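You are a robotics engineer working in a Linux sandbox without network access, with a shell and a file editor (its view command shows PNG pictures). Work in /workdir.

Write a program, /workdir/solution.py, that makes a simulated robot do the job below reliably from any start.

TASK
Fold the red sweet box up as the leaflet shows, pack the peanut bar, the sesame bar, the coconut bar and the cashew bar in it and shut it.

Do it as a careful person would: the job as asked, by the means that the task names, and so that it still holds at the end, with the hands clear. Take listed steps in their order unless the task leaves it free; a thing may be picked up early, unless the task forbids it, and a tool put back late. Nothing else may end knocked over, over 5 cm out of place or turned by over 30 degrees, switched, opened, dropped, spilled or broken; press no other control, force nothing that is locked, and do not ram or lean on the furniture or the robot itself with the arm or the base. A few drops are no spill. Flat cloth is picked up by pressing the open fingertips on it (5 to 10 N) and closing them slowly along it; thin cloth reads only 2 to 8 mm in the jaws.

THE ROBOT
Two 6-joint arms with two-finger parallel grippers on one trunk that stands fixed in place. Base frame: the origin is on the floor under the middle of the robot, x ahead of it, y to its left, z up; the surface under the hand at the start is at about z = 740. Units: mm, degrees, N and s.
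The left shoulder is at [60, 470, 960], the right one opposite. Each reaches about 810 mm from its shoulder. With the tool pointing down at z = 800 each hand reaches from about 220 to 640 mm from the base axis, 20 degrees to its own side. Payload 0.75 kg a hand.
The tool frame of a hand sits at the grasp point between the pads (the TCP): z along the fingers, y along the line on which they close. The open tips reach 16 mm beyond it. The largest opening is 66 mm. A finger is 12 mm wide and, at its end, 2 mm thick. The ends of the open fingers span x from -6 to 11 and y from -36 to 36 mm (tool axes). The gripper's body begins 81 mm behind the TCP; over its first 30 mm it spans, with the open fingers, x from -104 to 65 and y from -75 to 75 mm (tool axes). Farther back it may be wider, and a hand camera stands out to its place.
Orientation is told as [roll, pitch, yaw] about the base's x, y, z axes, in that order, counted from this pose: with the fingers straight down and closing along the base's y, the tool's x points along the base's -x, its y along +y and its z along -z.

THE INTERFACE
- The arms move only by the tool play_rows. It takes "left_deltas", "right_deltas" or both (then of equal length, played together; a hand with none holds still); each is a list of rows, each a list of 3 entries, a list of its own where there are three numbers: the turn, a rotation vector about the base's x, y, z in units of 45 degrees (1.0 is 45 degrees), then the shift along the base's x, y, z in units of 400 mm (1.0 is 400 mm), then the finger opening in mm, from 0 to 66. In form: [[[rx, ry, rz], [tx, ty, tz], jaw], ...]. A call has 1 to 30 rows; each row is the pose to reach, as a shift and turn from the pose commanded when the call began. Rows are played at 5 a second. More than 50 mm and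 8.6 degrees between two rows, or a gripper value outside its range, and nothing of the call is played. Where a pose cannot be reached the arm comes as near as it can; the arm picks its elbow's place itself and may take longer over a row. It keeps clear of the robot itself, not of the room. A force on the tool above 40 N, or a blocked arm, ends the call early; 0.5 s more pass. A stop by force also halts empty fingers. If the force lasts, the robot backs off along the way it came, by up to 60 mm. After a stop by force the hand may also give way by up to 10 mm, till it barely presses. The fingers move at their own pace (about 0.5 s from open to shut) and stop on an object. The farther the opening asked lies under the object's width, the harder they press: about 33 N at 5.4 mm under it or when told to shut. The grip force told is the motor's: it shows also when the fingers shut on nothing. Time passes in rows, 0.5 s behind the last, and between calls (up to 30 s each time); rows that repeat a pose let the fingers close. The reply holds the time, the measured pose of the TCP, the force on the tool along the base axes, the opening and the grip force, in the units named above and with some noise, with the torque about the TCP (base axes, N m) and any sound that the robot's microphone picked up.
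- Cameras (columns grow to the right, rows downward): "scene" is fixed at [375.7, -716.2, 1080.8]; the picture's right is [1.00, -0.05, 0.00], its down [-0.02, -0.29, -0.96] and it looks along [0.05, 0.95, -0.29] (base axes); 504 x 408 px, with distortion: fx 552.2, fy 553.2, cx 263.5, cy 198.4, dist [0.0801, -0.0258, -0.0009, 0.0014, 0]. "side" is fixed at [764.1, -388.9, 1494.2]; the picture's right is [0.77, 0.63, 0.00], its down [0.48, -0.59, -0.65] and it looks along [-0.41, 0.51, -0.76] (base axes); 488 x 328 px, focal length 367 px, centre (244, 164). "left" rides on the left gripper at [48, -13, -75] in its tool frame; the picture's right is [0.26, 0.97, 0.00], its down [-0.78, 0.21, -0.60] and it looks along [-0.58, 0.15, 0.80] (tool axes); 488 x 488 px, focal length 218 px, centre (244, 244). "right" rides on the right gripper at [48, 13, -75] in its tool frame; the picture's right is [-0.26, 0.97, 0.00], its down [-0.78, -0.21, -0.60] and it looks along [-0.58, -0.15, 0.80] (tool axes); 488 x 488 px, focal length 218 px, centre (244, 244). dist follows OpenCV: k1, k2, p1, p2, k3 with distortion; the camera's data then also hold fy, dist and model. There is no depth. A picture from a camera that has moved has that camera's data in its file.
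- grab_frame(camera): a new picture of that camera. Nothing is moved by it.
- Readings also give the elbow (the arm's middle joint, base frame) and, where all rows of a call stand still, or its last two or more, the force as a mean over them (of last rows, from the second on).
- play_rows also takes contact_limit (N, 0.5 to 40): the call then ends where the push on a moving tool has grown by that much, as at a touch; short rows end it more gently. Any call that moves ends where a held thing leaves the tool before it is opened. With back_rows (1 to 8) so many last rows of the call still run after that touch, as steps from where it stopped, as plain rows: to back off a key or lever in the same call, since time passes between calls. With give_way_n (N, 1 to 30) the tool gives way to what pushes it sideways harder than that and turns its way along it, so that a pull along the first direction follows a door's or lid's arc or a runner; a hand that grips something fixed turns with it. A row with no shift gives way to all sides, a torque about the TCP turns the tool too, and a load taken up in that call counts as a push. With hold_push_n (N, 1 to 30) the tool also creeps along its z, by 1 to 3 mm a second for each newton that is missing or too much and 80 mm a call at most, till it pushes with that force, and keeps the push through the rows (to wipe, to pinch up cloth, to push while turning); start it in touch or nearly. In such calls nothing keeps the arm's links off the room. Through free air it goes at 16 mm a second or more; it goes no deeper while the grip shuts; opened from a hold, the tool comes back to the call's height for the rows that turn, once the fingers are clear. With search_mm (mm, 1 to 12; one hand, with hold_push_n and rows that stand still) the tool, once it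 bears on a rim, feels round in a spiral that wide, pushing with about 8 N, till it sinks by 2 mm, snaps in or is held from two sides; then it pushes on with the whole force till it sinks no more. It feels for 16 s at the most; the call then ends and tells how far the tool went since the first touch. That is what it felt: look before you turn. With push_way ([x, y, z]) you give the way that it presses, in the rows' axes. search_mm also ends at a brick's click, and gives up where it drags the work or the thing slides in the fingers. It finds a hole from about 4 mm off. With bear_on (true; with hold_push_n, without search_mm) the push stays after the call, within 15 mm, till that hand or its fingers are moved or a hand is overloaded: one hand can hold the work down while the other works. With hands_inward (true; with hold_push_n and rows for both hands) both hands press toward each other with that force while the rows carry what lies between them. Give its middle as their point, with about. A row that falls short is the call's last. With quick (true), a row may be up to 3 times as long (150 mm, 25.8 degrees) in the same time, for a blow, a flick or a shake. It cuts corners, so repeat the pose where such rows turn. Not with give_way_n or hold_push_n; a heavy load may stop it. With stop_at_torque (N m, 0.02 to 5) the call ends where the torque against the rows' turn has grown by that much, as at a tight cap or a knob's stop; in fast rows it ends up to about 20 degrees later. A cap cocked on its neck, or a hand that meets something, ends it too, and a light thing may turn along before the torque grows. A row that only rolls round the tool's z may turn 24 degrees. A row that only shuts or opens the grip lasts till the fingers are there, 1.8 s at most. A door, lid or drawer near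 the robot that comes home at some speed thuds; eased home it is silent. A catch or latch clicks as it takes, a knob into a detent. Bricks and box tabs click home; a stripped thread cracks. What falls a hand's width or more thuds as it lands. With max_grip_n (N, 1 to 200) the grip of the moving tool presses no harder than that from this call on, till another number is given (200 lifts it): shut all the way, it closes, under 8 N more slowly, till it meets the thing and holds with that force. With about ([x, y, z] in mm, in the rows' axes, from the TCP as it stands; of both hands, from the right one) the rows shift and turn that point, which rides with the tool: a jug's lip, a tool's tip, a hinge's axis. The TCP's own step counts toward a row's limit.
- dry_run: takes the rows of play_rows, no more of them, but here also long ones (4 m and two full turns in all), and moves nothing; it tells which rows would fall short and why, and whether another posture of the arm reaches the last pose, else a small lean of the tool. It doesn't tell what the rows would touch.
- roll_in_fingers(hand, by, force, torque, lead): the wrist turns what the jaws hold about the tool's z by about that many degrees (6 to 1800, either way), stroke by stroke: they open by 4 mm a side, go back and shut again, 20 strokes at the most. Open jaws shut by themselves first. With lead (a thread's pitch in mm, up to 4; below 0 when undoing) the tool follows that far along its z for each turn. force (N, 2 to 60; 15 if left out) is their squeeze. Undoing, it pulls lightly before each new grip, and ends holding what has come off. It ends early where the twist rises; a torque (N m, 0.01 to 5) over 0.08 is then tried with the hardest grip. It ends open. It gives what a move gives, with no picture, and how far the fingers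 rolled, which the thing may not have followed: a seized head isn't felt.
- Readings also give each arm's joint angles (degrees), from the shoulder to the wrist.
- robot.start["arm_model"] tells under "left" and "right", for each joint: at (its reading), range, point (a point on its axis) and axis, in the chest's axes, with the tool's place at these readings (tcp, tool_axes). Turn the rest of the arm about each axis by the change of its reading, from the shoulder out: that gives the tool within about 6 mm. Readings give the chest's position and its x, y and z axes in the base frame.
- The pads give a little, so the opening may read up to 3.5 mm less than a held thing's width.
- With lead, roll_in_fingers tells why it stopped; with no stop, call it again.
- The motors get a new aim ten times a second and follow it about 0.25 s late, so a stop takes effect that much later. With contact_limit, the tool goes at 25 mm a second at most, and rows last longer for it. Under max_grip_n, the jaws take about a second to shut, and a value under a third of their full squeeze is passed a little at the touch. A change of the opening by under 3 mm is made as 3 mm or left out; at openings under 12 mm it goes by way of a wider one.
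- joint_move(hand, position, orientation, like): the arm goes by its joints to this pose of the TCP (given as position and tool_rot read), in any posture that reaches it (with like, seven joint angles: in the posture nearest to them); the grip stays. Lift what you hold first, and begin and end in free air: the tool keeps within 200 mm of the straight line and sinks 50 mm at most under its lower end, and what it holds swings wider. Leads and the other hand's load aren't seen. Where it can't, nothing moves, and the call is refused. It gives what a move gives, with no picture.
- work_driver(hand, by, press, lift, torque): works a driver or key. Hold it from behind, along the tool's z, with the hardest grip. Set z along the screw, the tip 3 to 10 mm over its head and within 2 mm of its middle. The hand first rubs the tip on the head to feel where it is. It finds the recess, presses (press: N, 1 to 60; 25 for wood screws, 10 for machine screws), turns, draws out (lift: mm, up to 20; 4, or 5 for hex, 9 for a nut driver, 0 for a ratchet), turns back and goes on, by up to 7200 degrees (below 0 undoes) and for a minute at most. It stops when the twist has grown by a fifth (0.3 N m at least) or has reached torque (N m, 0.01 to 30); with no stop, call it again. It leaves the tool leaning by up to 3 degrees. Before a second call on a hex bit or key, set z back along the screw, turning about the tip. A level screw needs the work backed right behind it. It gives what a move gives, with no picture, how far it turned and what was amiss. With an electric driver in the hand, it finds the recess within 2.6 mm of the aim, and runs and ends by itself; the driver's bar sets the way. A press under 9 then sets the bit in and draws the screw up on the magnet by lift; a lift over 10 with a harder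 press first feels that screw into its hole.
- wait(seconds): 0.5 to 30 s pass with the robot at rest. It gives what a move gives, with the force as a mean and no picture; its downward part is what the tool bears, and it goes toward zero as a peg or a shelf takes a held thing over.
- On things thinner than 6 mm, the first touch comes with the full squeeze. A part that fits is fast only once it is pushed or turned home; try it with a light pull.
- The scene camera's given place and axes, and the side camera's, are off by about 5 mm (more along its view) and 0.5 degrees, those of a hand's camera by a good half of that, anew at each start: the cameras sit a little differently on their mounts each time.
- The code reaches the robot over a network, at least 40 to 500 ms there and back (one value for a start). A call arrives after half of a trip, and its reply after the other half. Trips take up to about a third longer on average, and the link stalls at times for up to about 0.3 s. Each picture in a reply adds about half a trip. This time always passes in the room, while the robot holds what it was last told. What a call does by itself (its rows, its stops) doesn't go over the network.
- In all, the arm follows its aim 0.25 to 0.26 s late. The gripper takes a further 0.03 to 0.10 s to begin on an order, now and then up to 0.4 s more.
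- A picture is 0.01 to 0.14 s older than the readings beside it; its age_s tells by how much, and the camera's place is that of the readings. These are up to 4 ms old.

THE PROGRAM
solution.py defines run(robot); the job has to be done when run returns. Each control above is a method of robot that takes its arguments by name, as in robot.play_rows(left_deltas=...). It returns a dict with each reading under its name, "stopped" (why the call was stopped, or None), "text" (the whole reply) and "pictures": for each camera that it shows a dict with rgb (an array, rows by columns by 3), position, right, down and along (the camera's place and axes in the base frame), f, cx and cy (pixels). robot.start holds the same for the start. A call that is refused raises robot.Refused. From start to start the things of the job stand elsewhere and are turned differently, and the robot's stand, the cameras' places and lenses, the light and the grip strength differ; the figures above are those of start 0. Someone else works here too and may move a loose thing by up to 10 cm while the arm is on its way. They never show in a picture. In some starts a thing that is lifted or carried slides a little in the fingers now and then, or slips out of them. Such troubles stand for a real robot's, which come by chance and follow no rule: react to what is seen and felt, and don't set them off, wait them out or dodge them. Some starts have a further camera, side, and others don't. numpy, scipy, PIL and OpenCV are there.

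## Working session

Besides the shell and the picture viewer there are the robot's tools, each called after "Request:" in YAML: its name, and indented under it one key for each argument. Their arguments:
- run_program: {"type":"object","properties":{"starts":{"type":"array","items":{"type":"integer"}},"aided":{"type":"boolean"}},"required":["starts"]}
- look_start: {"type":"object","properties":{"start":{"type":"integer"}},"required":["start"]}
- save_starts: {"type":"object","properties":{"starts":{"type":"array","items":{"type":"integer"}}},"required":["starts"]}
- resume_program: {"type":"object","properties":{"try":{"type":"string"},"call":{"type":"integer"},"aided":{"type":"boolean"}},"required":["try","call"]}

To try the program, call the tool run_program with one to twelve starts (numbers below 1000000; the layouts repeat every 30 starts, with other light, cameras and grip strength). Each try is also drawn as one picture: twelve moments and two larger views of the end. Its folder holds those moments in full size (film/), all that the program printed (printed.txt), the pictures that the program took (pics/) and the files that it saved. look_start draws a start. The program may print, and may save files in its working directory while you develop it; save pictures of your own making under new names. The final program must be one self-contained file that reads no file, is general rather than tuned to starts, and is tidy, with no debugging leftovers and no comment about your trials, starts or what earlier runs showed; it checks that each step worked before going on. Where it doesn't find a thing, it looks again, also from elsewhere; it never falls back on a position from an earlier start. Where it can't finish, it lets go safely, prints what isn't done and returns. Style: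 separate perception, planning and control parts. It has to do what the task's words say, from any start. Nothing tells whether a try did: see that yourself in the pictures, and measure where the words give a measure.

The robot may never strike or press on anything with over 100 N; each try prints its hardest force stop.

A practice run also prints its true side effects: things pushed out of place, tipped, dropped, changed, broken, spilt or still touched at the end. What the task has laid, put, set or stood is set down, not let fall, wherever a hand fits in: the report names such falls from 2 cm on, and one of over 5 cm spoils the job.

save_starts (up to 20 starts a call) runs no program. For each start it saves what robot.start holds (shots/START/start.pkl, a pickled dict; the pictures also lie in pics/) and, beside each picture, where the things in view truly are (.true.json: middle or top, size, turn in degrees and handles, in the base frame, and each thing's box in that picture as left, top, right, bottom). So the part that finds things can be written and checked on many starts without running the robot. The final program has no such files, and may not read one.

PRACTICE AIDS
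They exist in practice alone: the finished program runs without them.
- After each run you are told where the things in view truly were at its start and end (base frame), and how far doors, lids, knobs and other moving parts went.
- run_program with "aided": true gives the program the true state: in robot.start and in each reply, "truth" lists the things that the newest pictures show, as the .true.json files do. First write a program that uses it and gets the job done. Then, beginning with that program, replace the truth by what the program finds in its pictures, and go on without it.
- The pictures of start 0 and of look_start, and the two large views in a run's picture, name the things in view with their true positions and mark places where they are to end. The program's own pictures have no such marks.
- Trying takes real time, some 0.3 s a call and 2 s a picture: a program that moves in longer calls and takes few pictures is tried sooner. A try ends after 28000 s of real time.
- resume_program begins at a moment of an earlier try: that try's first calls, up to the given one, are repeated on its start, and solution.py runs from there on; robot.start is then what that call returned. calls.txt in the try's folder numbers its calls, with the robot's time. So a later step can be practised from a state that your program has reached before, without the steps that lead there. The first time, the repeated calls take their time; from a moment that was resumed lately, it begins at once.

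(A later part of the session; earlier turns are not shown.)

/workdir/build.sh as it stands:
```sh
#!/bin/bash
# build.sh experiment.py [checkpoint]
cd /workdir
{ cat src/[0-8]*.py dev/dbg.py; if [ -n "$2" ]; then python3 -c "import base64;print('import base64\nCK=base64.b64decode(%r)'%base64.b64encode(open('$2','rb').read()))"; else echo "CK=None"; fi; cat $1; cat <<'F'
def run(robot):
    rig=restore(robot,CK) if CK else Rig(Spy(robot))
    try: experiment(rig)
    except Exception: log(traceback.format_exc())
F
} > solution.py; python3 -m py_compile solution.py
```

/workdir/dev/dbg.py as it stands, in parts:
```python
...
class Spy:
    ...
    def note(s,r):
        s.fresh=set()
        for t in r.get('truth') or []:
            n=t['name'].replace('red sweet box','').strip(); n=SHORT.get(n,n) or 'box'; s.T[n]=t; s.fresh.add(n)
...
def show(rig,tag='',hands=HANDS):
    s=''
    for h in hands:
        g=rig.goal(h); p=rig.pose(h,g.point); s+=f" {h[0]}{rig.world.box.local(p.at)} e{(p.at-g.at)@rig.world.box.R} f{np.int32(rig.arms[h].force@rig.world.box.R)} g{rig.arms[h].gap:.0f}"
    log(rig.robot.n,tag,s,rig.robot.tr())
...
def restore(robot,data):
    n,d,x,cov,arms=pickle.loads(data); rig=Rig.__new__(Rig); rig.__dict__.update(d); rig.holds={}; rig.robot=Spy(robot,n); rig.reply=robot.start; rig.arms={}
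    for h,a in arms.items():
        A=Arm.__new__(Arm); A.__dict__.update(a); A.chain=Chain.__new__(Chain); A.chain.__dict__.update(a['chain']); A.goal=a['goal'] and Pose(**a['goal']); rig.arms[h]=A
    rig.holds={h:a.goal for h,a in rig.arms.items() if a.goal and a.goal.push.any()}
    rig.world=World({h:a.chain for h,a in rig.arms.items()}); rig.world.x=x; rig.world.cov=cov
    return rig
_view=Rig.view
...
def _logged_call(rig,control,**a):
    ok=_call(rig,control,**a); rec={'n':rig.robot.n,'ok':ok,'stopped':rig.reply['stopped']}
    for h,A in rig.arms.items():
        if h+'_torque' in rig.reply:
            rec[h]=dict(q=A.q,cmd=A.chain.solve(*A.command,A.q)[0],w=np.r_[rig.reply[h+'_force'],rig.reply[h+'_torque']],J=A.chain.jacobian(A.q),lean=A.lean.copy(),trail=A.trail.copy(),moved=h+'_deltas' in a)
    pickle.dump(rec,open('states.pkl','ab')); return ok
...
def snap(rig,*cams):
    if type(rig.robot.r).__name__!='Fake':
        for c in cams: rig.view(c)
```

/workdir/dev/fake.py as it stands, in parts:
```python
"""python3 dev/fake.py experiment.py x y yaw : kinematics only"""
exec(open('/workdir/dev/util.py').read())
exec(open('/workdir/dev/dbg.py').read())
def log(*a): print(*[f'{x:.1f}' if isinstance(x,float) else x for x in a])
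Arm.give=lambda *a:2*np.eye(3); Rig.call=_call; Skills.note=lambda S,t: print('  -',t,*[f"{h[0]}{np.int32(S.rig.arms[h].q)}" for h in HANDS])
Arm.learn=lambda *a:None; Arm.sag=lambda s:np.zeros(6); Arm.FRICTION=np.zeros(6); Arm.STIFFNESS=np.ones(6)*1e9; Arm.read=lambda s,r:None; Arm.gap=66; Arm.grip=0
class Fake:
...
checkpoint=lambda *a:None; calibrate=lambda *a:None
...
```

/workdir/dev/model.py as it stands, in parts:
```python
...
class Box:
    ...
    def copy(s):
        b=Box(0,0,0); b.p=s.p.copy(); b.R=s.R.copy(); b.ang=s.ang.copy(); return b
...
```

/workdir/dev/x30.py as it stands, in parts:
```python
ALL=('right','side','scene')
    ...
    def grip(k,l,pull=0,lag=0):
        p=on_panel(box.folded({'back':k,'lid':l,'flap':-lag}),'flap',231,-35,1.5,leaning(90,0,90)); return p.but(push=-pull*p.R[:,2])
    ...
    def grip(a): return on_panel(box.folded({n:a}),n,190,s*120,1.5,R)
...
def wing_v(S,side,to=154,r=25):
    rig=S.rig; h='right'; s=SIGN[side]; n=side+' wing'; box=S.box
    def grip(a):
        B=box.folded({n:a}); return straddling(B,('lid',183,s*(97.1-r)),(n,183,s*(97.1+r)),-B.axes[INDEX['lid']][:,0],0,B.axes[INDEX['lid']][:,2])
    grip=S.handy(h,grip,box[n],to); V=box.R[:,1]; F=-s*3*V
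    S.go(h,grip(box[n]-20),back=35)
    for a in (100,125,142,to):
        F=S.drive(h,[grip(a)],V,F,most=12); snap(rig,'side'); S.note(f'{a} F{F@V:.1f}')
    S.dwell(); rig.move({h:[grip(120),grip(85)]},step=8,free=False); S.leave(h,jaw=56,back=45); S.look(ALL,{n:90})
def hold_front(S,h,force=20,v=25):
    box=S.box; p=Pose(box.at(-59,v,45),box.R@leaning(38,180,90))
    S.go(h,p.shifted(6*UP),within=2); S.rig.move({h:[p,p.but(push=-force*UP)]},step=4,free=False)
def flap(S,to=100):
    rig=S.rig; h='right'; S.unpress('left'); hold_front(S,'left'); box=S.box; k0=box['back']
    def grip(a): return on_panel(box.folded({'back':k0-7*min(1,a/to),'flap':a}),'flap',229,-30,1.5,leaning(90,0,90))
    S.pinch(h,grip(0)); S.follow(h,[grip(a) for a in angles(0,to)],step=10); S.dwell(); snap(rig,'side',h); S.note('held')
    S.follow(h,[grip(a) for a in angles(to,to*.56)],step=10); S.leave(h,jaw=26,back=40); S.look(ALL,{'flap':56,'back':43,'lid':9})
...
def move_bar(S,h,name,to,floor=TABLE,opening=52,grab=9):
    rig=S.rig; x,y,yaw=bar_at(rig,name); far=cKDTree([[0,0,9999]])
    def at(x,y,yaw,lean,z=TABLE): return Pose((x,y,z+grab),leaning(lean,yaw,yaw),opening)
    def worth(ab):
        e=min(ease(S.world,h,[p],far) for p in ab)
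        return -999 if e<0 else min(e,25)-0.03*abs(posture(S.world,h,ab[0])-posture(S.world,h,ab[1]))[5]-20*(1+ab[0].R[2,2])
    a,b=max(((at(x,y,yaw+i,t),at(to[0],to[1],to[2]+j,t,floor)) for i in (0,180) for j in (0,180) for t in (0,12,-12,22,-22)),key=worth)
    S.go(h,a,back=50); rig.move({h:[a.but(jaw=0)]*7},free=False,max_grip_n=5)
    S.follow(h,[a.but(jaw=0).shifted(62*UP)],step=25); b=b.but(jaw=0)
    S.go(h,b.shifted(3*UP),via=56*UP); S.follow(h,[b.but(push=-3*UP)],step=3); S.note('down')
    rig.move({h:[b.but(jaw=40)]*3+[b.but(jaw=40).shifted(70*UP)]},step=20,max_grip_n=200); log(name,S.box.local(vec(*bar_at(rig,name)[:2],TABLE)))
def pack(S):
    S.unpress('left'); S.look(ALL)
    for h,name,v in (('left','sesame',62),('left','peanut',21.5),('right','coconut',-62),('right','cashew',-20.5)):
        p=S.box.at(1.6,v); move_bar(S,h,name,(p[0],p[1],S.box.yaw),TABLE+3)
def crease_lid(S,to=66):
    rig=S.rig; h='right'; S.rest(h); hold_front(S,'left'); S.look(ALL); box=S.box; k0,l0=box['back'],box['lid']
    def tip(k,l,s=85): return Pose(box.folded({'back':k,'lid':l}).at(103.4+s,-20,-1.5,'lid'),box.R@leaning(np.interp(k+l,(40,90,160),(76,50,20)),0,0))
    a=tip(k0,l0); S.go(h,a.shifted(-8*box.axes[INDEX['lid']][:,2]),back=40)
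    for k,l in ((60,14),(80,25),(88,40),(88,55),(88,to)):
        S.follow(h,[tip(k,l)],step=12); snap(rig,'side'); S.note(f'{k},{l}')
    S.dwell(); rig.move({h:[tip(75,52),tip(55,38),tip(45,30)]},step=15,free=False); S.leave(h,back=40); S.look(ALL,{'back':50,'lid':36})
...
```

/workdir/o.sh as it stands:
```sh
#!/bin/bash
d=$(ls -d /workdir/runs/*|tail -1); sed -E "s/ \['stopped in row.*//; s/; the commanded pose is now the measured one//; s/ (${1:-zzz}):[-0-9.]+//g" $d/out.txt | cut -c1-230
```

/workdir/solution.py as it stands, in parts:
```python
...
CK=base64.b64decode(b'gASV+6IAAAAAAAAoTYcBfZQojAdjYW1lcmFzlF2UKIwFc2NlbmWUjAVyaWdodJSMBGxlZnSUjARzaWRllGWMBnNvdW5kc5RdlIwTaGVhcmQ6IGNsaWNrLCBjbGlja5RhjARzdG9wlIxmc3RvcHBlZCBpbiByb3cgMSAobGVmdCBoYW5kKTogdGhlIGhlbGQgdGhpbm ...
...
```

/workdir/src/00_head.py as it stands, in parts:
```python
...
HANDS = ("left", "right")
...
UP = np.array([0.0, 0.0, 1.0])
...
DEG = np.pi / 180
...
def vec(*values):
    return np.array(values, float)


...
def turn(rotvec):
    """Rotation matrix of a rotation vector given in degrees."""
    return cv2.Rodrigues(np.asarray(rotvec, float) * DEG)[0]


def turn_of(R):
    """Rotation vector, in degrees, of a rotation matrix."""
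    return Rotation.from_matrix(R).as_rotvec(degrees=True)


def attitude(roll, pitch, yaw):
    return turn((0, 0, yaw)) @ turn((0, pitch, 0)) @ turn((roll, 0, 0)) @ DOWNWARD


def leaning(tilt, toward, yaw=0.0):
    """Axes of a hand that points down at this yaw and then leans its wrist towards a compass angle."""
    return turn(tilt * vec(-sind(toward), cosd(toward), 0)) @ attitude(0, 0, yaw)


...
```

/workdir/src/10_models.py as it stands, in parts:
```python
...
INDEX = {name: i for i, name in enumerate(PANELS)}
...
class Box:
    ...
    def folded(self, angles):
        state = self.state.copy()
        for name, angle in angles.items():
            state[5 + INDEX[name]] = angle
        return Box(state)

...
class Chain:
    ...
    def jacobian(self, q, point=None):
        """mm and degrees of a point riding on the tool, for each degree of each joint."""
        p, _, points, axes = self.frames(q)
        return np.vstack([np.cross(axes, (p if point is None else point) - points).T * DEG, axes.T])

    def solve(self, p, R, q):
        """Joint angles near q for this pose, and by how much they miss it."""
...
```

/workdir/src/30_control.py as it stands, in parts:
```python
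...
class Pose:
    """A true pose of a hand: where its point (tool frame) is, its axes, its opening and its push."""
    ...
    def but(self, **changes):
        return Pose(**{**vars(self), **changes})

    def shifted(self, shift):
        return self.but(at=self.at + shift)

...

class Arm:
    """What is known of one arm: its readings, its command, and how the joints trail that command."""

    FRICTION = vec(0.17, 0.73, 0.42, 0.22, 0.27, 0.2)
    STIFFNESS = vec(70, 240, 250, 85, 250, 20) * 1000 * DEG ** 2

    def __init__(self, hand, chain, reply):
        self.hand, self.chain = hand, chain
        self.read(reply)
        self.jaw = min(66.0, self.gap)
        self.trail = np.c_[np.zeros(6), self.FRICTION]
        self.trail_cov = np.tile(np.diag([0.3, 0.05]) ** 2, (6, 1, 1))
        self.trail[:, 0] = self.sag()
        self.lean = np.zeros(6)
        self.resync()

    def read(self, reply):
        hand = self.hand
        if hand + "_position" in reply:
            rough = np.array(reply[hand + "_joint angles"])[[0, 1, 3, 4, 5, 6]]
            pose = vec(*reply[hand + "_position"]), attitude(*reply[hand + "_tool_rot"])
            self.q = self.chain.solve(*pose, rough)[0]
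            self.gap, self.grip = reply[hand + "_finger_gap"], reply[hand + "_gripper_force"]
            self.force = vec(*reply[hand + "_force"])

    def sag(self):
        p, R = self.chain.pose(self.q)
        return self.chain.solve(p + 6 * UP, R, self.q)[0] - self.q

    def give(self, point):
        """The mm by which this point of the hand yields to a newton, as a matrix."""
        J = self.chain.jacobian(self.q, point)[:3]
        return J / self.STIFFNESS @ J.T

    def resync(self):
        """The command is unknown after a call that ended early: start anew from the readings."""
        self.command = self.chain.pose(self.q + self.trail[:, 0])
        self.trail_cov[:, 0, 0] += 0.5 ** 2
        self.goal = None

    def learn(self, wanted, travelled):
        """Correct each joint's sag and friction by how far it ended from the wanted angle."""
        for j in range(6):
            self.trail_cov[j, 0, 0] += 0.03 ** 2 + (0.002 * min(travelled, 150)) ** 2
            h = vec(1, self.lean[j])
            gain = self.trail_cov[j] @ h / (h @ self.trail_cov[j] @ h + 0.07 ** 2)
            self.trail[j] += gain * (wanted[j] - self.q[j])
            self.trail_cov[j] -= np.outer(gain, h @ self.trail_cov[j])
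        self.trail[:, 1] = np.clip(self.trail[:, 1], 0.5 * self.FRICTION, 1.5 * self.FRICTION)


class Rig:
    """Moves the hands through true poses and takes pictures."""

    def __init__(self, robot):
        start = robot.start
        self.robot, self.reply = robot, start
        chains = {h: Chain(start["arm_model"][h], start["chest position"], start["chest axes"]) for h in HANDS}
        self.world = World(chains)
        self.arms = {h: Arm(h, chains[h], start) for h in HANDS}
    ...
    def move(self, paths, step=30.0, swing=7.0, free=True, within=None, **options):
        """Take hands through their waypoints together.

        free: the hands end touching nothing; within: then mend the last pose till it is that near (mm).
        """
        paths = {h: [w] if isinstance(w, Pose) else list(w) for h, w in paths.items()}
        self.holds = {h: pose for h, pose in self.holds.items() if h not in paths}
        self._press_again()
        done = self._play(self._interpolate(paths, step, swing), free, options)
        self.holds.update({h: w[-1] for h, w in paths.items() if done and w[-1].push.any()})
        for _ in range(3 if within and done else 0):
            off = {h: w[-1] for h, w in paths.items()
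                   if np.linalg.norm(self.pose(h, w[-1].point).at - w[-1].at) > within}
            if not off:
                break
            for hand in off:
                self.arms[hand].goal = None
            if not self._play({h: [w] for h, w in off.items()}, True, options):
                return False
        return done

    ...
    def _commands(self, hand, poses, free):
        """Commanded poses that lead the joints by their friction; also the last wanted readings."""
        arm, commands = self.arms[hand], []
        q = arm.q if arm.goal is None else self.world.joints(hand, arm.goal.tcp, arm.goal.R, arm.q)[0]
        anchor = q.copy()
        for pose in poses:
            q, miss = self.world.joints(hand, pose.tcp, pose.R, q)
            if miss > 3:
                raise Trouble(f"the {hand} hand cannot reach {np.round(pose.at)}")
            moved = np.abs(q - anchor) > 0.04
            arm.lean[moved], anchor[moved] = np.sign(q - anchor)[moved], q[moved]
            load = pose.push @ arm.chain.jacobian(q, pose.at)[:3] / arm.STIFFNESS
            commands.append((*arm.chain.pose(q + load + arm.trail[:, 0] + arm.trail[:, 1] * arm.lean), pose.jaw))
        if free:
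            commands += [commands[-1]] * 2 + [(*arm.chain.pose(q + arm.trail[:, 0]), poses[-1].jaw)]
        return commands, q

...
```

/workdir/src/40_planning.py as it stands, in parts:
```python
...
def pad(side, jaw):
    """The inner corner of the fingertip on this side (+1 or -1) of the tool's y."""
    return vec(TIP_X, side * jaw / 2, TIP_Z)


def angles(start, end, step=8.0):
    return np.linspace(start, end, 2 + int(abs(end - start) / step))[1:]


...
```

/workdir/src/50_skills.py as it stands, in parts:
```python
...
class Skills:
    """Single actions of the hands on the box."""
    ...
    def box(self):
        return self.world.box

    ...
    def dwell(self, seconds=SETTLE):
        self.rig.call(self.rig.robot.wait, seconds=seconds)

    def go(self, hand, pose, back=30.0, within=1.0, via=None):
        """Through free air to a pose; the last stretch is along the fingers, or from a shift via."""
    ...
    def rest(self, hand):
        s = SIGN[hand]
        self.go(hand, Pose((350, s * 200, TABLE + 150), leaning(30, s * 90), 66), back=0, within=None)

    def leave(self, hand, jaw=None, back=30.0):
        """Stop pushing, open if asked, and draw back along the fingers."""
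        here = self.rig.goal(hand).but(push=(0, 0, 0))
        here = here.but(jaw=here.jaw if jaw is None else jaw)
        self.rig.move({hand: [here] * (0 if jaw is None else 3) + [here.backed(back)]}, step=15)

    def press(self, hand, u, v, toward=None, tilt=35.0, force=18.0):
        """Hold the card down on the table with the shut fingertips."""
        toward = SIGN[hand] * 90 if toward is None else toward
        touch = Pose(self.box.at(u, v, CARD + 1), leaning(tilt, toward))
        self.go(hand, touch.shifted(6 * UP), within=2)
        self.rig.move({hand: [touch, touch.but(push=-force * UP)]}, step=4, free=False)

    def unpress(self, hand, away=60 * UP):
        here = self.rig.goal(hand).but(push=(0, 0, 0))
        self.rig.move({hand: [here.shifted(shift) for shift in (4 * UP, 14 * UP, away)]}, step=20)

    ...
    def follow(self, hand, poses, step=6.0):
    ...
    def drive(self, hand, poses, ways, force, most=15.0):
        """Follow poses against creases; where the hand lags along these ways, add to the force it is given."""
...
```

```bash
cd /workdir && python3 - <<'E'
import re
s=open('src/30_control.py').read()
a=s.index('class Arm:'); b=s.index('class Rig:')
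s=s[:a]+'''class Arm:
    """What is known of one arm: its readings, its command, and how the joints trail that command."""

    FRICTION = vec(0.17, 0.73, 0.42, 0.22, 0.27, 0.2)
    STIFFNESS = vec(70, 240, 250, 85, 250, 20) * 1000 * DEG ** 2
    WEIGHT = 9.0

    def __init__(self, hand, chain, reply):
        self.hand, self.chain = hand, chain
        self.read(reply)
        self.jaw = min(66.0, self.gap)
        self.offset, self.friction, self.lean = np.zeros(6), self.FRICTION.copy(), np.zeros(6)
        self.doubt = np.tile(np.diag([0.3, 0.05]) ** 2, (6, 1, 1))
        self.resync()

    def read(self, reply):
        hand = self.hand
        if hand + "_position" in reply:
            rough = np.array(reply[hand + "_joint angles"])[[0, 1, 3, 4, 5, 6]]
            pose = vec(*reply[hand + "_position"]), attitude(*reply[hand + "_tool_rot"])
            self.q = self.chain.solve(*pose, rough)[0]
            self.gap, self.grip = reply[hand + "_finger_gap"], reply[hand + "_gripper_force"]
            self.force = vec(*reply[hand + "_force"])

    def aim(self, q, lead=0.0):
        """The command that holds the joints at q against the hand's weight, led by further degrees."""
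        p, R = self.chain.pose(q)
        sag = self.WEIGHT * self.chain.jacobian(q, p - 100 * R[:, 2])[2] / self.STIFFNESS
        p, R = self.chain.pose(q + sag + lead)
        return p + self.offset[:3], turn(self.offset[3:]) @ R

    def give(self, point):
        """The mm by which this point of the hand yields to a newton, as a matrix."""
        J = self.chain.jacobian(self.q, point)[:3]
        return J / self.STIFFNESS @ J.T

    def resync(self):
        """The command is unknown after a call that ended early: start anew from the readings."""
        self.command = self.aim(self.q)
        self.doubt[:, 0, 0] += 0.5 ** 2
        self.goal = None

    def learn(self, wanted, travelled):
        """Correct the command's offset and the joints' friction by how far they ended from the wanted angles."""
        change = np.zeros((6, 2))
        for j in range(6):
            self.doubt[j, 0, 0] += 0.03 ** 2 + (0.001 * min(travelled, 150)) ** 2
            h = vec(1, self.lean[j])
            gain = self.doubt[j] @ h / (h @ self.doubt[j] @ h + 0.07 ** 2)
            change[j] = gain * (wanted[j] - self.q[j])
            self.doubt[j] -= np.outer(gain, h @ self.doubt[j])
        self.offset += self.chain.jacobian(self.q) @ change[:, 0]
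        self.friction = np.clip(self.friction + change[:, 1], 0.5 * self.FRICTION, 1.5 * self.FRICTION)


'''+s[b:]
s=s.replace("commands.append((*arm.chain.pose(q + load + arm.trail[:, 0] + arm.trail[:, 1] * arm.lean), pose.jaw))","commands.append((*arm.aim(q, load + arm.friction * arm.lean), pose.jaw))")
s=s.replace("[(*arm.chain.pose(q + arm.trail[:, 0]), poses[-1].jaw)]","[(*arm.aim(q), poses[-1].jaw)]")
s=s.replace("""            if not off:
                break
""","""            if not off or any(np.linalg.norm(self.arms[h].force) > 20 for h in off):
                break
""")
open('src/30_control.py','w').write(s)
s=open('dev/dbg.py').read()
s=s.replace("rig.arms[h]=A\n","""rig.arms[h]=A
        if 'trail' in a:
            A.offset=np.zeros(6); p,R=A.aim(A.q); pc,Rc=A.chain.pose(A.q+A.trail[:,0]); A.offset=np.r_[pc-p,turn_of(Rc@R.T)]; A.friction=A.trail[:,1].copy(); A.doubt=A.trail_cov; del A.trail,A.trail_cov
""")
s=s.replace("trail=A.trail.copy()","trail=np.c_[A.offset,A.friction]")
open('dev/dbg.py','w').write(s)
s=open('dev/fake.py').read()
s=s.replace("Arm.sag=lambda s:np.zeros(6)","Arm.WEIGHT=0")
open('dev/fake.py','w').write(s)
E
python3 - <<'E'
s=open('/workdir/dev/x30.py').read()
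a=s.index('def crease_lid')
s=s[:a]+'''def close(S,v=-15):
    rig=S.rig; h='right'; o='left'; S.rest(h); hold_front(S,o); S.look(ALL); box=S.box; k0,l0,f0=box['back'],box['lid'],box['flap']; U=box.R[:,0]
    def state(k,l,f=f0): return box.folded({'back':k,'lid':l,'flap':f})
    def tip(k,l,s,tilt,jaw):
        R=box.R@leaning(tilt,0,90); return Pose(state(k,l).at(103.4+s,v,0,'lid'),R,jaw,pad(np.sign(R[2,1]),jaw))
    def both(k,l,s=47):
        B=state(k,l); d=(B.at(103.4+s,v,0,'lid')-B.at(103.4-11,v,0,'back'))@box.R
        return tip(k,l,s,np.arctan2(d[2],-d[0])/DEG,np.linalg.norm(d))
    a=tip(k0,l0,88,76,0).shifted(-4*box.axes[INDEX['lid']][:,2]); S.go(h,a.shifted(-6*box.axes[INDEX['lid']][:,2]),back=40)
    for p in (tip(60,8,82,68,0).shifted(3*U),tip(82,12,66,58,0).shifted(2*U),tip(88,28,54,52,20),tip(88,44,48,48,45),both(88,56)):
        S.follow(h,[p],step=10); snap(rig,'side'); S.note('raise')
    S.dwell(4); S.unpress(o,box.R@vec(-50,0,35)); S.look(('left','side','scene')); checkpoint(rig,'half'); tuck(S,v)
def tuck(S,v=-15):
    rig=S.rig; h='right'; o='left'; box=S.box; U=box.R[:,0]; l0,f0=box['lid'],box['flap']; k0=box['back']
    def state(k,l,f=f0): return box.folded({'back':k,'lid':l,'flap':f})
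    def both(k,l,s=47):
        B=state(k,l); A=B.at(103.4+s,v,0,'lid'); d=(A-B.at(103.4-11,v,0,'back'))@box.R; R=box.R@leaning(np.arctan2(d[2],-d[0])/DEG,0,90); jaw=np.linalg.norm(d)
        return Pose(A,R,jaw,pad(np.sign(R[2,1]),jaw))
    def guide(k,l,f,r=19): return Pose(state(k,l,f).at(218.9+r,0,-1,'flap'),box.R@leaning(48,180,90))
    a=guide(k0,l0,f0); S.go(o,a.shifted(-6*box.axes[INDEX['flap']][:,2]),back=35); snap(rig,'side',o)
    for l,f,F in ((l0,f0+15,3),(l0,f0+30,5),(l0+4,102,6),(70,104,6),(77,102,6),(82,98,6)):
        D=-state(88,l).axes[INDEX['lid']][:,0]
        rig.move({o:[guide(88,l,f).but(push=F*D)],h:[both(88,l).but(push=-F*U)]},step=5,swing=4,free=False); snap(rig,'side'); S.note(f'{l:.0f},{f:.0f}')
    snap(rig,o,'scene'); S.leave(o,back=30); snap(rig,'side',o); S.note('left off')
    p=Pose(box.at(-42,0,45),box.R@leaning(30,180,90)); S.go(o,p.shifted(24*UP),within=2); rig.sounds=[]
    for F in (3,10,18):
        rig.move({o:[p.but(push=-F*UP)],h:[both(90,90).but(push=-(3+F/4)*U)]},step=5,swing=4,free=False); S.dwell(1.5); snap(rig,'side'); show(rig,f'F{F}')
    checkpoint(rig,'pressed'); S.dwell(); S.leave(h,back=50); snap(rig,'side'); S.note('right off'); S.unpress(o); S.look(ALL); S.dwell(15); S.look(ALL)
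def experiment(rig):
    S=Skills(rig)
    if CK is None: S.look((),{'left side':88,'right side':88,'front':90,'top':85,'inner':95,'back':45,'lid':5,'left wing':83,'right wing':87,**{a+b:85 for a in HANDS for b in (' front ear',' back ear')}}); S.press('left',10,45,S.box.yaw+180,tilt=27)
    for side in HANDS: log(side); wing_v(S,side,168)
    checkpoint(rig,'wings'); flap(S,108); checkpoint(rig,'flap'); pack(S); checkpoint(rig,'packed'); close(S)
'''
s=s.replace("for a in (100,125,142,to):","for a in (110,135,152,to):").replace("F=S.drive(h,[grip(a)],V,F,most=12); snap(rig,'side'); S.note(f'{a} F{F@V:.1f}')","F=S.drive(h,[grip(a)],V,F,most=12)\n    snap(rig,'side'); S.note(f'{a} F{F@V:.1f}')")
s=s.replace("S.go(h,a,back=50); rig.move({h:[a.but(jaw=0)]*7}","S.go(h,a.shifted(22*UP),back=30,within=1.5); rig.move({h:[a]},step=10); show(rig,'at bar',[h]); rig.move({h:[a.but(jaw=0)]*7}")
open('/workdir/dev/x31.py','w').write(s)
E
python3 dev/fake.py dev/x31.py 400 2 -82 | tail -50
```

```text
left
   ? call 3  right {'flap': 0}
  - 168 F-3.0 l[44 52 68 25 39 27] r[24 42 76 46 58 -2]
right
   ? call 11  right {'lid': 0, 'flap': 0}
  - 168 F3.0 l[44 52 68 25 39 27] r[ 31  19 119  62  41 -31]
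   ? call 24  right {'hand': -6}
  - held l[38 36 98 60 29 -3] r[ 57  61  46 -40 118  45]
30 at bar  l[-194.9  122.3    9. ] e[-0. -0.  0.] f[0 0 0] g52 
  - down l[ 44  53  63  18  46 131] r[ 48  31  74 -12  85  42]
sesame [-194.9  122.3    0. ]
37 at bar  l[-257.2  -26.5    9. ] e[0. 0. 0.] f[0 0 0] g52 
  - down l[ 47  49  73  18  40 133] r[ 48  31  74 -12  85  42]
peanut [-257.2  -26.5    0. ]
44 at bar  r[ 289.8 -187.2    9. ] e[ 0. -0.  0.] f[0 0 0] g52 
  - down l[ 28   6 119  37  45   3] r[ 52  42  87  26  37 115]
coconut [ 289.8 -187.2    0. ]
53 at bar  r[312.6 111.6   9. ] e[ 0. -0.  0.] f[0 0 0] g52 
  - down l[ 28   6 119  37  45   3] r[ 52  50  68  10  53 128]
cashew [312.6 111.6   0. ]
  - raise l[38 36 98 60 29 -3] r[ 22  35 107  87  63 -49]
  - raise l[38 36 98 60 29 -3] r[ 31  33 101  80  52 -35]
  - raise l[38 36 98 60 29 -3] r[ 35  36  98  75  46 -28]
  - raise l[38 36 98 60 29 -3] r[ 36  38  96  71  43 -25]
  - raise l[38 36 98 60 29 -3] r[ 37  39  95  69  42 -24]
   ? call 72  right {'table': -28}
  - 9,71 l[46 30 86 54 32 14] r[ 28  54  98 105  76 -63]
   ? call 74  right {'table': -28}
  - 9,86 l[46 31 87 55 31 13] r[ 28  54  98 105  76 -63]
   ? call 75  right {'table': -26}
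  - 13,102 l[45 30 89 58 31  9] r[ 28  52  99 104  72 -62]
   ? call 76  right {'table': -20}
  - 70,104 l[ 39  33 106  87  30 -29] r[41 39 90 46 40  0]
  - 77,102 l[ 39  34 106  91  30 -33] r[43 39 86 35 41 11]
  - 82,98 l[ 39  36 106  93  30 -36] r[44 40 83 27 44 18]
  - left off l[ 37  31 111  91  31 -35] r[44 40 83 27 44 18]
   ? call 81  left {'hand': -7} right {'hand': -7}
82 F3  l[-42.  -0.  45.] e[ 0. -0.  0.] f[0 0 0] g0 r[ 15.6 -15.   43.8] e[-0. -0.  0.] f[0 0 0] g50 
   ? call 83  left {'hand': -7} right {'hand': -7}
84 F10  l[-42.  -0.  45.] e[ 0. -0.  0.] f[0 0 0] g0 r[ 15.6 -15.   43.8] e[-0. -0.  0.] f[0 0 0] g50 
   ? call 85  left {'hand': -7} right {'hand': -7}
86 F18  l[-42.  -0.  45.] e[ 0. -0.  0.] f[0 0 0] g0 r[ 15.6 -15.   43.8] e[-0. -0.  0.] f[0 0 0] g50 
   ? call 88  right {'hand': -7}
  - right off l[44 36 94 37 30 23] r[46 37 77 13 56 32]
calls 90 rows 864 cpu 8
```

```bash
cd /workdir && sed -i "s/S.look(('left','side','scene')); checkpoint(rig,'half')/S.look(('left','side','scene'),{'back':88,'lid':56}); checkpoint(rig,'half')/; s/box.R@leaning(30,180,90)); S.go(o,p.shifted(24/box.R@leaning(40,180,90)); S.go(o,p.shifted(24/" dev/x31.py && python3 dev/fake.py dev/x31.py 400 2 -82 | tail -18 && ./build.sh dev/x31.py runs/045_start2/wings.ck
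```

```text
  - raise l[38 36 98 60 29 -3] r[ 22  35 107  87  63 -49]
  - raise l[38 36 98 60 29 -3] r[ 31  33 101  80  52 -35]
  - raise l[38 36 98 60 29 -3] r[ 35  36  98  75  46 -28]
  - raise l[38 36 98 60 29 -3] r[ 36  38  96  71  43 -25]
  - raise l[38 36 98 60 29 -3] r[ 37  39  95  69  42 -24]
  - 56,71 l[ 39  28 105  79  30 -18] r[ 37  39  95  69  42 -24]
  - 56,86 l[ 40  29 105  80  30 -19] r[ 37  39  95  69  42 -24]
  - 60,102 l[ 40  30 105  82  29 -22] r[ 38  39  94  63  41 -17]
  - 70,104 l[ 39  33 106  87  30 -29] r[41 39 90 46 40  0]
  - 77,102 l[ 39  34 106  91  30 -33] r[43 39 86 35 41 11]
  - 82,98 l[ 39  36 106  93  30 -36] r[44 40 83 27 44 18]
  - left off l[ 37  31 111  91  31 -35] r[44 40 83 27 44 18]
80 F3  l[-42.   0.  45.] e[0. 0. 0.] f[0 0 0] g0 r[ 15.6 -15.   43.8] e[-0. -0.  0.] f[0 0 0] g50 
82 F10  l[-42.   0.  45.] e[0. 0. 0.] f[0 0 0] g0 r[ 15.6 -15.   43.8] e[-0. -0.  0.] f[0 0 0] g50 
84 F18  l[-42.   0.  45.] e[0. 0. 0.] f[0 0 0] g0 r[ 15.6 -15.   43.8] e[-0. -0.  0.] f[0 0 0] g50 
  - right off l[ 42  35 100  68  26  -8] r[46 37 77 13 56 32]
   ? call 87  left {'flap': 0}
calls 88 rows 742 cpu 7
```

Request:
resume_program:
  try: "045_start2"
  call: 436
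  aided: true

```text
start 2: the program ran to its end; ended at 1265 s after 183 calls; force stops 0; side effects: none; picture: runs/046_start2/film.png
truly, at the start (base frame, mm): red sweet box middle [380.0, -21.0, 741.0], turned -91.0 degrees; peanut bar middle [338.0, 253.0, 748.0], turned -105.0 degrees; red sweet box inside top [381.0, -21.0, 743.0], turned -91.0 degrees; sesame bar middle [489.0, 209.0, 748.0], turned 85.0 degrees; coconut bar middle [281.0, -263.0, 748.0], turned 62.0 degrees; cashew bar middle [376.0, -287.0, 748.0], turned 52.0 degrees; red sweet box right side middle [377.0, -144.0, 741.0], turned to 0.0 degrees (shut 90.0, open 0.0); red sweet box right back ear middle [459.0, -145.0, 741.0], turned to 0.0 degrees (shut 90.0, open 0.0); red sweet box right front ear middle [292.0, -141.0, 741.0], turned to -0.0 degrees (shut 90.0, open 0.0); red sweet box back wall middle [463.0, -24.0, 741.0], turned to -0.0 degrees (shut 90.0, open 0.0); red sweet box right lid wing middle [541.0, -138.0, 741.0], turned to 0.0 degrees (shut 90.0, open 0.0); red sweet box front wall middle [296.0, -19.0, 741.0], turned to -0.0 degrees (shut 90.0, open 0.0); red sweet box wall top middle [273.0, -19.0, 741.0], turned to -0.0 degrees (shut 90.0, open 0.0); red sweet box inner wall middle [249.0, -18.0, 741.0], turned to 0.0 degrees (shut 90.0, open 0.0); red sweet box lid middle [541.0, -26.0, 741.0], turned to -0.0 degrees (shut 90.0, open 0.0); red sweet box left front ear middle [298.0, 103.0, 741.0], turned to -0.0 degrees (shut 90.0, open 0.0)
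truly, at the end (base frame, mm): red sweet box middle [387.0, 34.0, 741.0], turned -176.0 degrees; red sweet box inside top [387.0, 33.0, 743.0], turned -176.0 degrees; red sweet box back wall middle [391.0, -29.0, 762.0], turned to 89.0 degrees (shut 90.0, open 0.0); red sweet box wall top middle [383.0, 94.0, 783.0], turned to 88.8 degrees (shut 90.0, open 0.0); red sweet box lid middle [387.0, 29.0, 779.0], turned to 94.3 degrees (shut 90.0, open 0.0); red sweet box inner wall middle [383.0, 90.0, 763.0], turned to 90.3 degrees (shut 90.0, open 0.0); red sweet box front wall middle [383.0, 97.0, 762.0], turned to 89.3 degrees (shut 90.0, open 0.0); red sweet box lid flap middle [384.0, 86.0, 760.0], turned to 85.6 degrees (shut 90.0, open 0.0); red sweet box right lid wing middle [291.0, 24.0, 764.0], turned to 93.5 degrees (shut 90.0, open 0.0); red sweet box right side middle [286.0, 28.0, 762.0], turned to 89.5 degrees (shut 90.0, open 0.0); red sweet box left side middle [488.0, 41.0, 762.0], turned to 89.5 degrees (shut 90.0, open 0.0); white dumpling middle [378.0, 414.0, 759.0], turned 52.0 degrees; yellow dumpling middle [436.0, 412.0, 759.0], turned 123.0 degrees; white dumpling middle [320.0, 412.0, 759.0], turned -51.0 degrees; yellow dumpling middle [493.0, 413.0, 759.0], turned 42.0 degrees; leaflet middle [771.0, -94.0, 873.0], turned -89.0 degrees
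truly, parts that move: red sweet box right side turns from 90 (shut) to 0 (open) degrees: 0 at the start, 0 to 89.5 on the way, 89.5 at the end; red sweet box right back ear turns from 90 (shut) to 0 (open) degrees: 0 at the start, 0 to 91.1 on the way, 89.4 at the end; red sweet box right front ear turns from 90 (shut) to 0 (open) degrees: -0 at the start, -0 to 89.7 on the way, 89.5 at the end; red sweet box back wall turns from 90 (shut) to 0 (open) degrees: -0 at the start, -0 to 90.7 on the way, 89 at the end; red sweet box right lid wing turns from 90 (shut) to 0 (open) degrees: 0 at the start, 0 to 172 on the way, 93.5 at the end; red sweet box front wall turns from 90 (shut) to 0 (open) degrees: -0 at the start, -0 to 90.6 on the way, 89.3 at the end; red sweet box wall top turns from 90 (shut) to 0 (open) degrees: -0 at the start, -0 to 88.9 on the way, 88.8 at the end; red sweet box inner wall turns from 90 (shut) to 0 (open) degrees: 0 at the start, 0 to 95.3 on the way, 90.3 at the end
```

```bash
cd /workdir && ./o.sh 'lfe|rfe|front|top|inner|ls|rs|lbe|rbe' | grep -v 'held thing'
```

```text
left
   ? call 437  right {'flap': 0}
445 168 F-1.7  r[132.9  72.   95.4] e[-0.6 -1.  -3.3] f[-3 16 -3] g8 back:45.6 lid:6.0 flap:1.3 lw:164.3 box[404   1 741] y-82
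451 look ('right', 'side', 'scene') 394 [400.4   1.3 -81.7] back:47.3 lid:5.9 flap:1.5 lw:97.8 box[404   1 741] y-82
right
   ? call 452  right {'lid': 0, 'flap': 0}
462 168 F2.1  r[132.4 -72.6  99.2] e[ 0.2  0.4 -0.3] f[-3  7 -3] g9 back:47.1 lid:5.9 flap:1.5 rw:163.2 box[405   1 741] y-82
468 look ('right', 'side', 'scene') 448 [402.2   0.8 -81.8] back:47.3 lid:6.1 flap:1.5 lw:97.8 rw:94.7 box[404   1 741] y-82
CHECKPOINT wings 468
   ? call 480  right {'hand': -16, 'limit': 0}
483 held  r[163.8 -30.4 115.1] e[-1.4 -0.4  0. ] f[ 6 -4  0] g2 back:36.9 lid:6.0 flap:107.5 lw:97.8 rw:94.7 box[401   3 742] y-82 TILT1
   ? call 484  right {'hand': -2}
   not seen: back
488 look ('right', 'side', 'scene') 384 [399.    5.7 -82.2] lid:5.6 flap:62.9 lw:97.8 rw:94.7 box[401   3 742] y-82
CHECKPOINT flap 488
492 look ('right', 'side', 'scene') 384 [398.    6.4 -82. ] lid:4.9 flap:62.8 lw:97.8 rw:94.7 box[400   5 741] y-82
496 at bar  l[-189.1  122.8   12.1] e[1.5 1.6 3.2] f[-1 -1  0] g52 back:40.2 lid:4.9 flap:62.8 lw:97.8 rw:94.7 box[400   5 741] y-82
502 down  l[ 2.2 62.3 12.2] e[0.6 0.3 0.2] f[-9 -6  6] g34 r[157.8 -24.8 165.7] e[0.  1.4 2.1] f[-1  0  0] g26 back:40.2 lid:4.9 flap:62.8 lw:97.8 rw:94.7 box[400   5 741] y-82
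sesame [ 1.6 65.9 -0. ]
510 at bar  l[-253.4  -28.6    9. ] e[-0.5 -1.  -0. ] f[ 0  1 -2] g52 back:40.2 lid:4.9 flap:62.8 lw:97.8 rw:94.7 box[403   6 741] y-83
517 down  l[ 0.4 20.1 10.6] e[-1.2 -1.4 -1.4] f[3 2 7] g34 r[157.8 -24.6 166.3] e[0.  1.6 2.7] f[0 0 0] g26 back:40.2 lid:4.9 flap:62.8 box[403   6 741] y-83
peanut [ 1.4 21.5 -0. ]
523 at bar  r[ 294.9 -185.7    8.6] e[ 0.5 -0.3 -0.4] f[ 2 -3 -2] g52 back:19.9 lid:2.4 lw:97.8 box[415  33 741] y-87
532 down  l[-198.   -19.9  152.1] e[0.5 0.7 2.1] f[0 1 0] g66 r[ -1.  -54.4  20.9] e[-2.6  7.6  8.9] f[-1  6 24] g34 back:22.9 lid:2.9 rw:94.7 box[415  33 741] y-88
coconut [ -1.  -74.1   0. ]
540 at bar  r[317.  109.9   9.7] e[-0.2 -2.4  0.7] f[ 0 -1  0] g52 lid:3.2 flap:62.8 lw:97.8 box[395  23 741] y-86
545 down  l[-197.8  -19.9  152.6] e[0.7 0.7 2.6] f[0 1 0] g66 r[  2.1 -20.6  13.3] e[ 0.5 -0.1  1.3] f[ 6 -7 11] g34 back:23.5 lid:3.2 rw:94.6 box[395  23 741] y-86
cashew [  0.3 -21.8   0. ]
CHECKPOINT packed 547
554 look ('right', 'side', 'scene') 515 [392.5  21.7 -85.4] back:23.8 flap:62.8 rw:94.6 box[395  23 741] y-86
   ? call 555  right {'table': -24}
   ? call 556  right {'table': -24}
   ? call 557  right {'table': -24}
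   ? call 558  right {'table': -16}
559 raise  r[118.8 -14.6 104.6] e[ 0.7  0.4 -7.7] f[ 0  0 -7] g0 back:57.9 lid:7.0 flap:62.7 lw:97.8 rw:94.6 box[395  23 741] y-86
561 raise  r[ 69.7 -14.2 101.2] e[ 2.5  0.8 -6.6] f[ 6 -7  3] g0 back:81.2 lid:9.9 flap:62.7 lw:97.8 rw:94.6 box[395  23 741] y-86
563 raise  r[47.7 -7.8 85.8] e[ 6.   7.2 -5.7] f[ 9 -6  5] g19 back:90.7 lid:20.9 flap:62.7 rw:94.6 box[395  23 742] y-86
565 raise  r[36.4 -8.7 77.9] e[ 3.4  6.3 -1. ] f[ 6 -4  7] g46 back:90.6 lid:38.4 flap:62.7 lw:97.8 box[395  23 741] y-86
567 raise  r[28.4 -8.3 70.2] e[ 1.6  6.7 -0.9] f[ 6 -5  8] g56 back:90.6 lid:52.1 flap:62.8 lw:97.7 box[395  23 741] y-86
572 look ('left', 'side', 'scene') 423 [391.2  22.6 -85.3] back:90.6 lid:52.6 flap:50.3 lw:97.7 rw:94.6 box[394  25 741] y-85
CHECKPOINT half 572
580 53,65  l[-42.7  -0.8 108. ] e[ 0.7 -0.8 -1.5] f[-8 -7  3] g0 r[ 27.7 -13.4  69.9] e[-1.   1.6 -3.4] f[1 2 3] g55 back:90.6 lid:53.1 flap:65.6 rw:94.6 box[394  25 741] y-85
582 53,80  l[-41.2  -0.2 103.6] e[ 0.  -0.2 -1.4] f[-7 -3  6] g0 r[ 28.3 -14.9  69.1] e[-0.3  0.1 -4.1] f[2 1 4] g55 back:88.3 lid:57.2 flap:73.2 rw:94.6 box[394  25 741] y-85
584 57,102  l[-41.6   0.5  90.5] e[-1.6  0.5 -2.2] f[-10  -3   6] g0 r[ 26.8 -14.2  65.9] e[ 0.2  0.8 -4.8] f[ 9  0 -4] g56 back:83.8 lid:67.8 flap:89.3 rw:94.6 box[394  25 741] y-86
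586 70,104  l[-49.4   0.8  67.4] e[-1.3  0.8  0.3] f[-5  0  6] g0 r[ 21.3 -13.6  56.9] e[ 0.3  1.4 -4.4] f[ 15 -10   6] g54 back:85.1 lid:79.2 flap:87.2 rw:93.5 box[395  24 741] y-86
588 77,102  l[-55.3   3.1  52.1] e[-4.2  3.1 -1.3] f[-6  0  5] g0 r[ 17.3 -13.2  57.4] e[-1.7  1.8  1.5] f[ 18 -10  13] g53 back:90.6 lid:73.2 flap:95.8 rw:93.5 box[395  24 741] y-86
590 82,98  l[-53.5   0.9  44. ] e[-0.6  0.9  0.5] f[-7 -1  6] g0 r[ 14.9 -12.4  52.7] e[-3.1  2.6  0.8] f[14 -7  7] g53 back:90.6 lid:79.9 flap:103.8 rw:93.5 box[395  25 741] y-86
595 left off  l[-74.5   2.7  64.8] e[0.7 2.7 1.3] f[2 0 0] g0 r[  7.8 -20.   51.7] e[-10.2  -5.   -0.3] f[ 7 -6  5] g53 back:90.0 lid:81.2 flap:95.5 rw:93.5 box[388  32 741] y-86
602 F3  l[-43.1  -1.7  41.2] e[-1.1 -1.7 -3.8] f[0 0 3] g0 r[  5.3 -20.6  42.6] e[-10.3  -5.6  -1.2] f[10 -7  5] g50 back:89.8 lid:93.0 flap:87.1 rw:93.5 box[387  34 741] y-86
605 F10  l[-44.2  -2.4  39.8] e[-2.2 -2.4 -5.2] f[2 0 9] g0 r[  4.9 -20.7  42.3] e[-10.7  -5.7  -1.5] f[ 8 -6  4] g50 back:90.2 lid:93.1 flap:87.0 rw:93.5 box[387  34 741] y-86
608 F18  l[-43.7  -2.2  39.5] e[-1.7 -2.2 -5.5] f[ 0  0 18] g0 r[  4.1 -21.8  41.9] e[-11.5  -6.8  -1.9] f[4 0 4] g51 back:89.6 lid:93.7 flap:86.3 rw:93.5 box[387  34 741] y-86
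CHECKPOINT pressed 608
611 right off  r[ 29.9 -14.   83.4] e[ 1.8  1.  -8.9] f[-7  6 -1] g50 back:89.4 lid:93.9 flap:86.0 lw:96.8 box[387  34 741] y-86
615 look ('right', 'side', 'scene') 344 [384.8  32.8 -85.9] back:89.0 lid:94.3 flap:85.6 lw:96.8 rw:93.5 box[387  34 741] y-86
619 look ('right', 'side', 'scene') 344 [382.3  32.7 -85.9] back:89.0 lid:94.3 flap:85.6 rw:93.5 box[387  34 741] y-86
```

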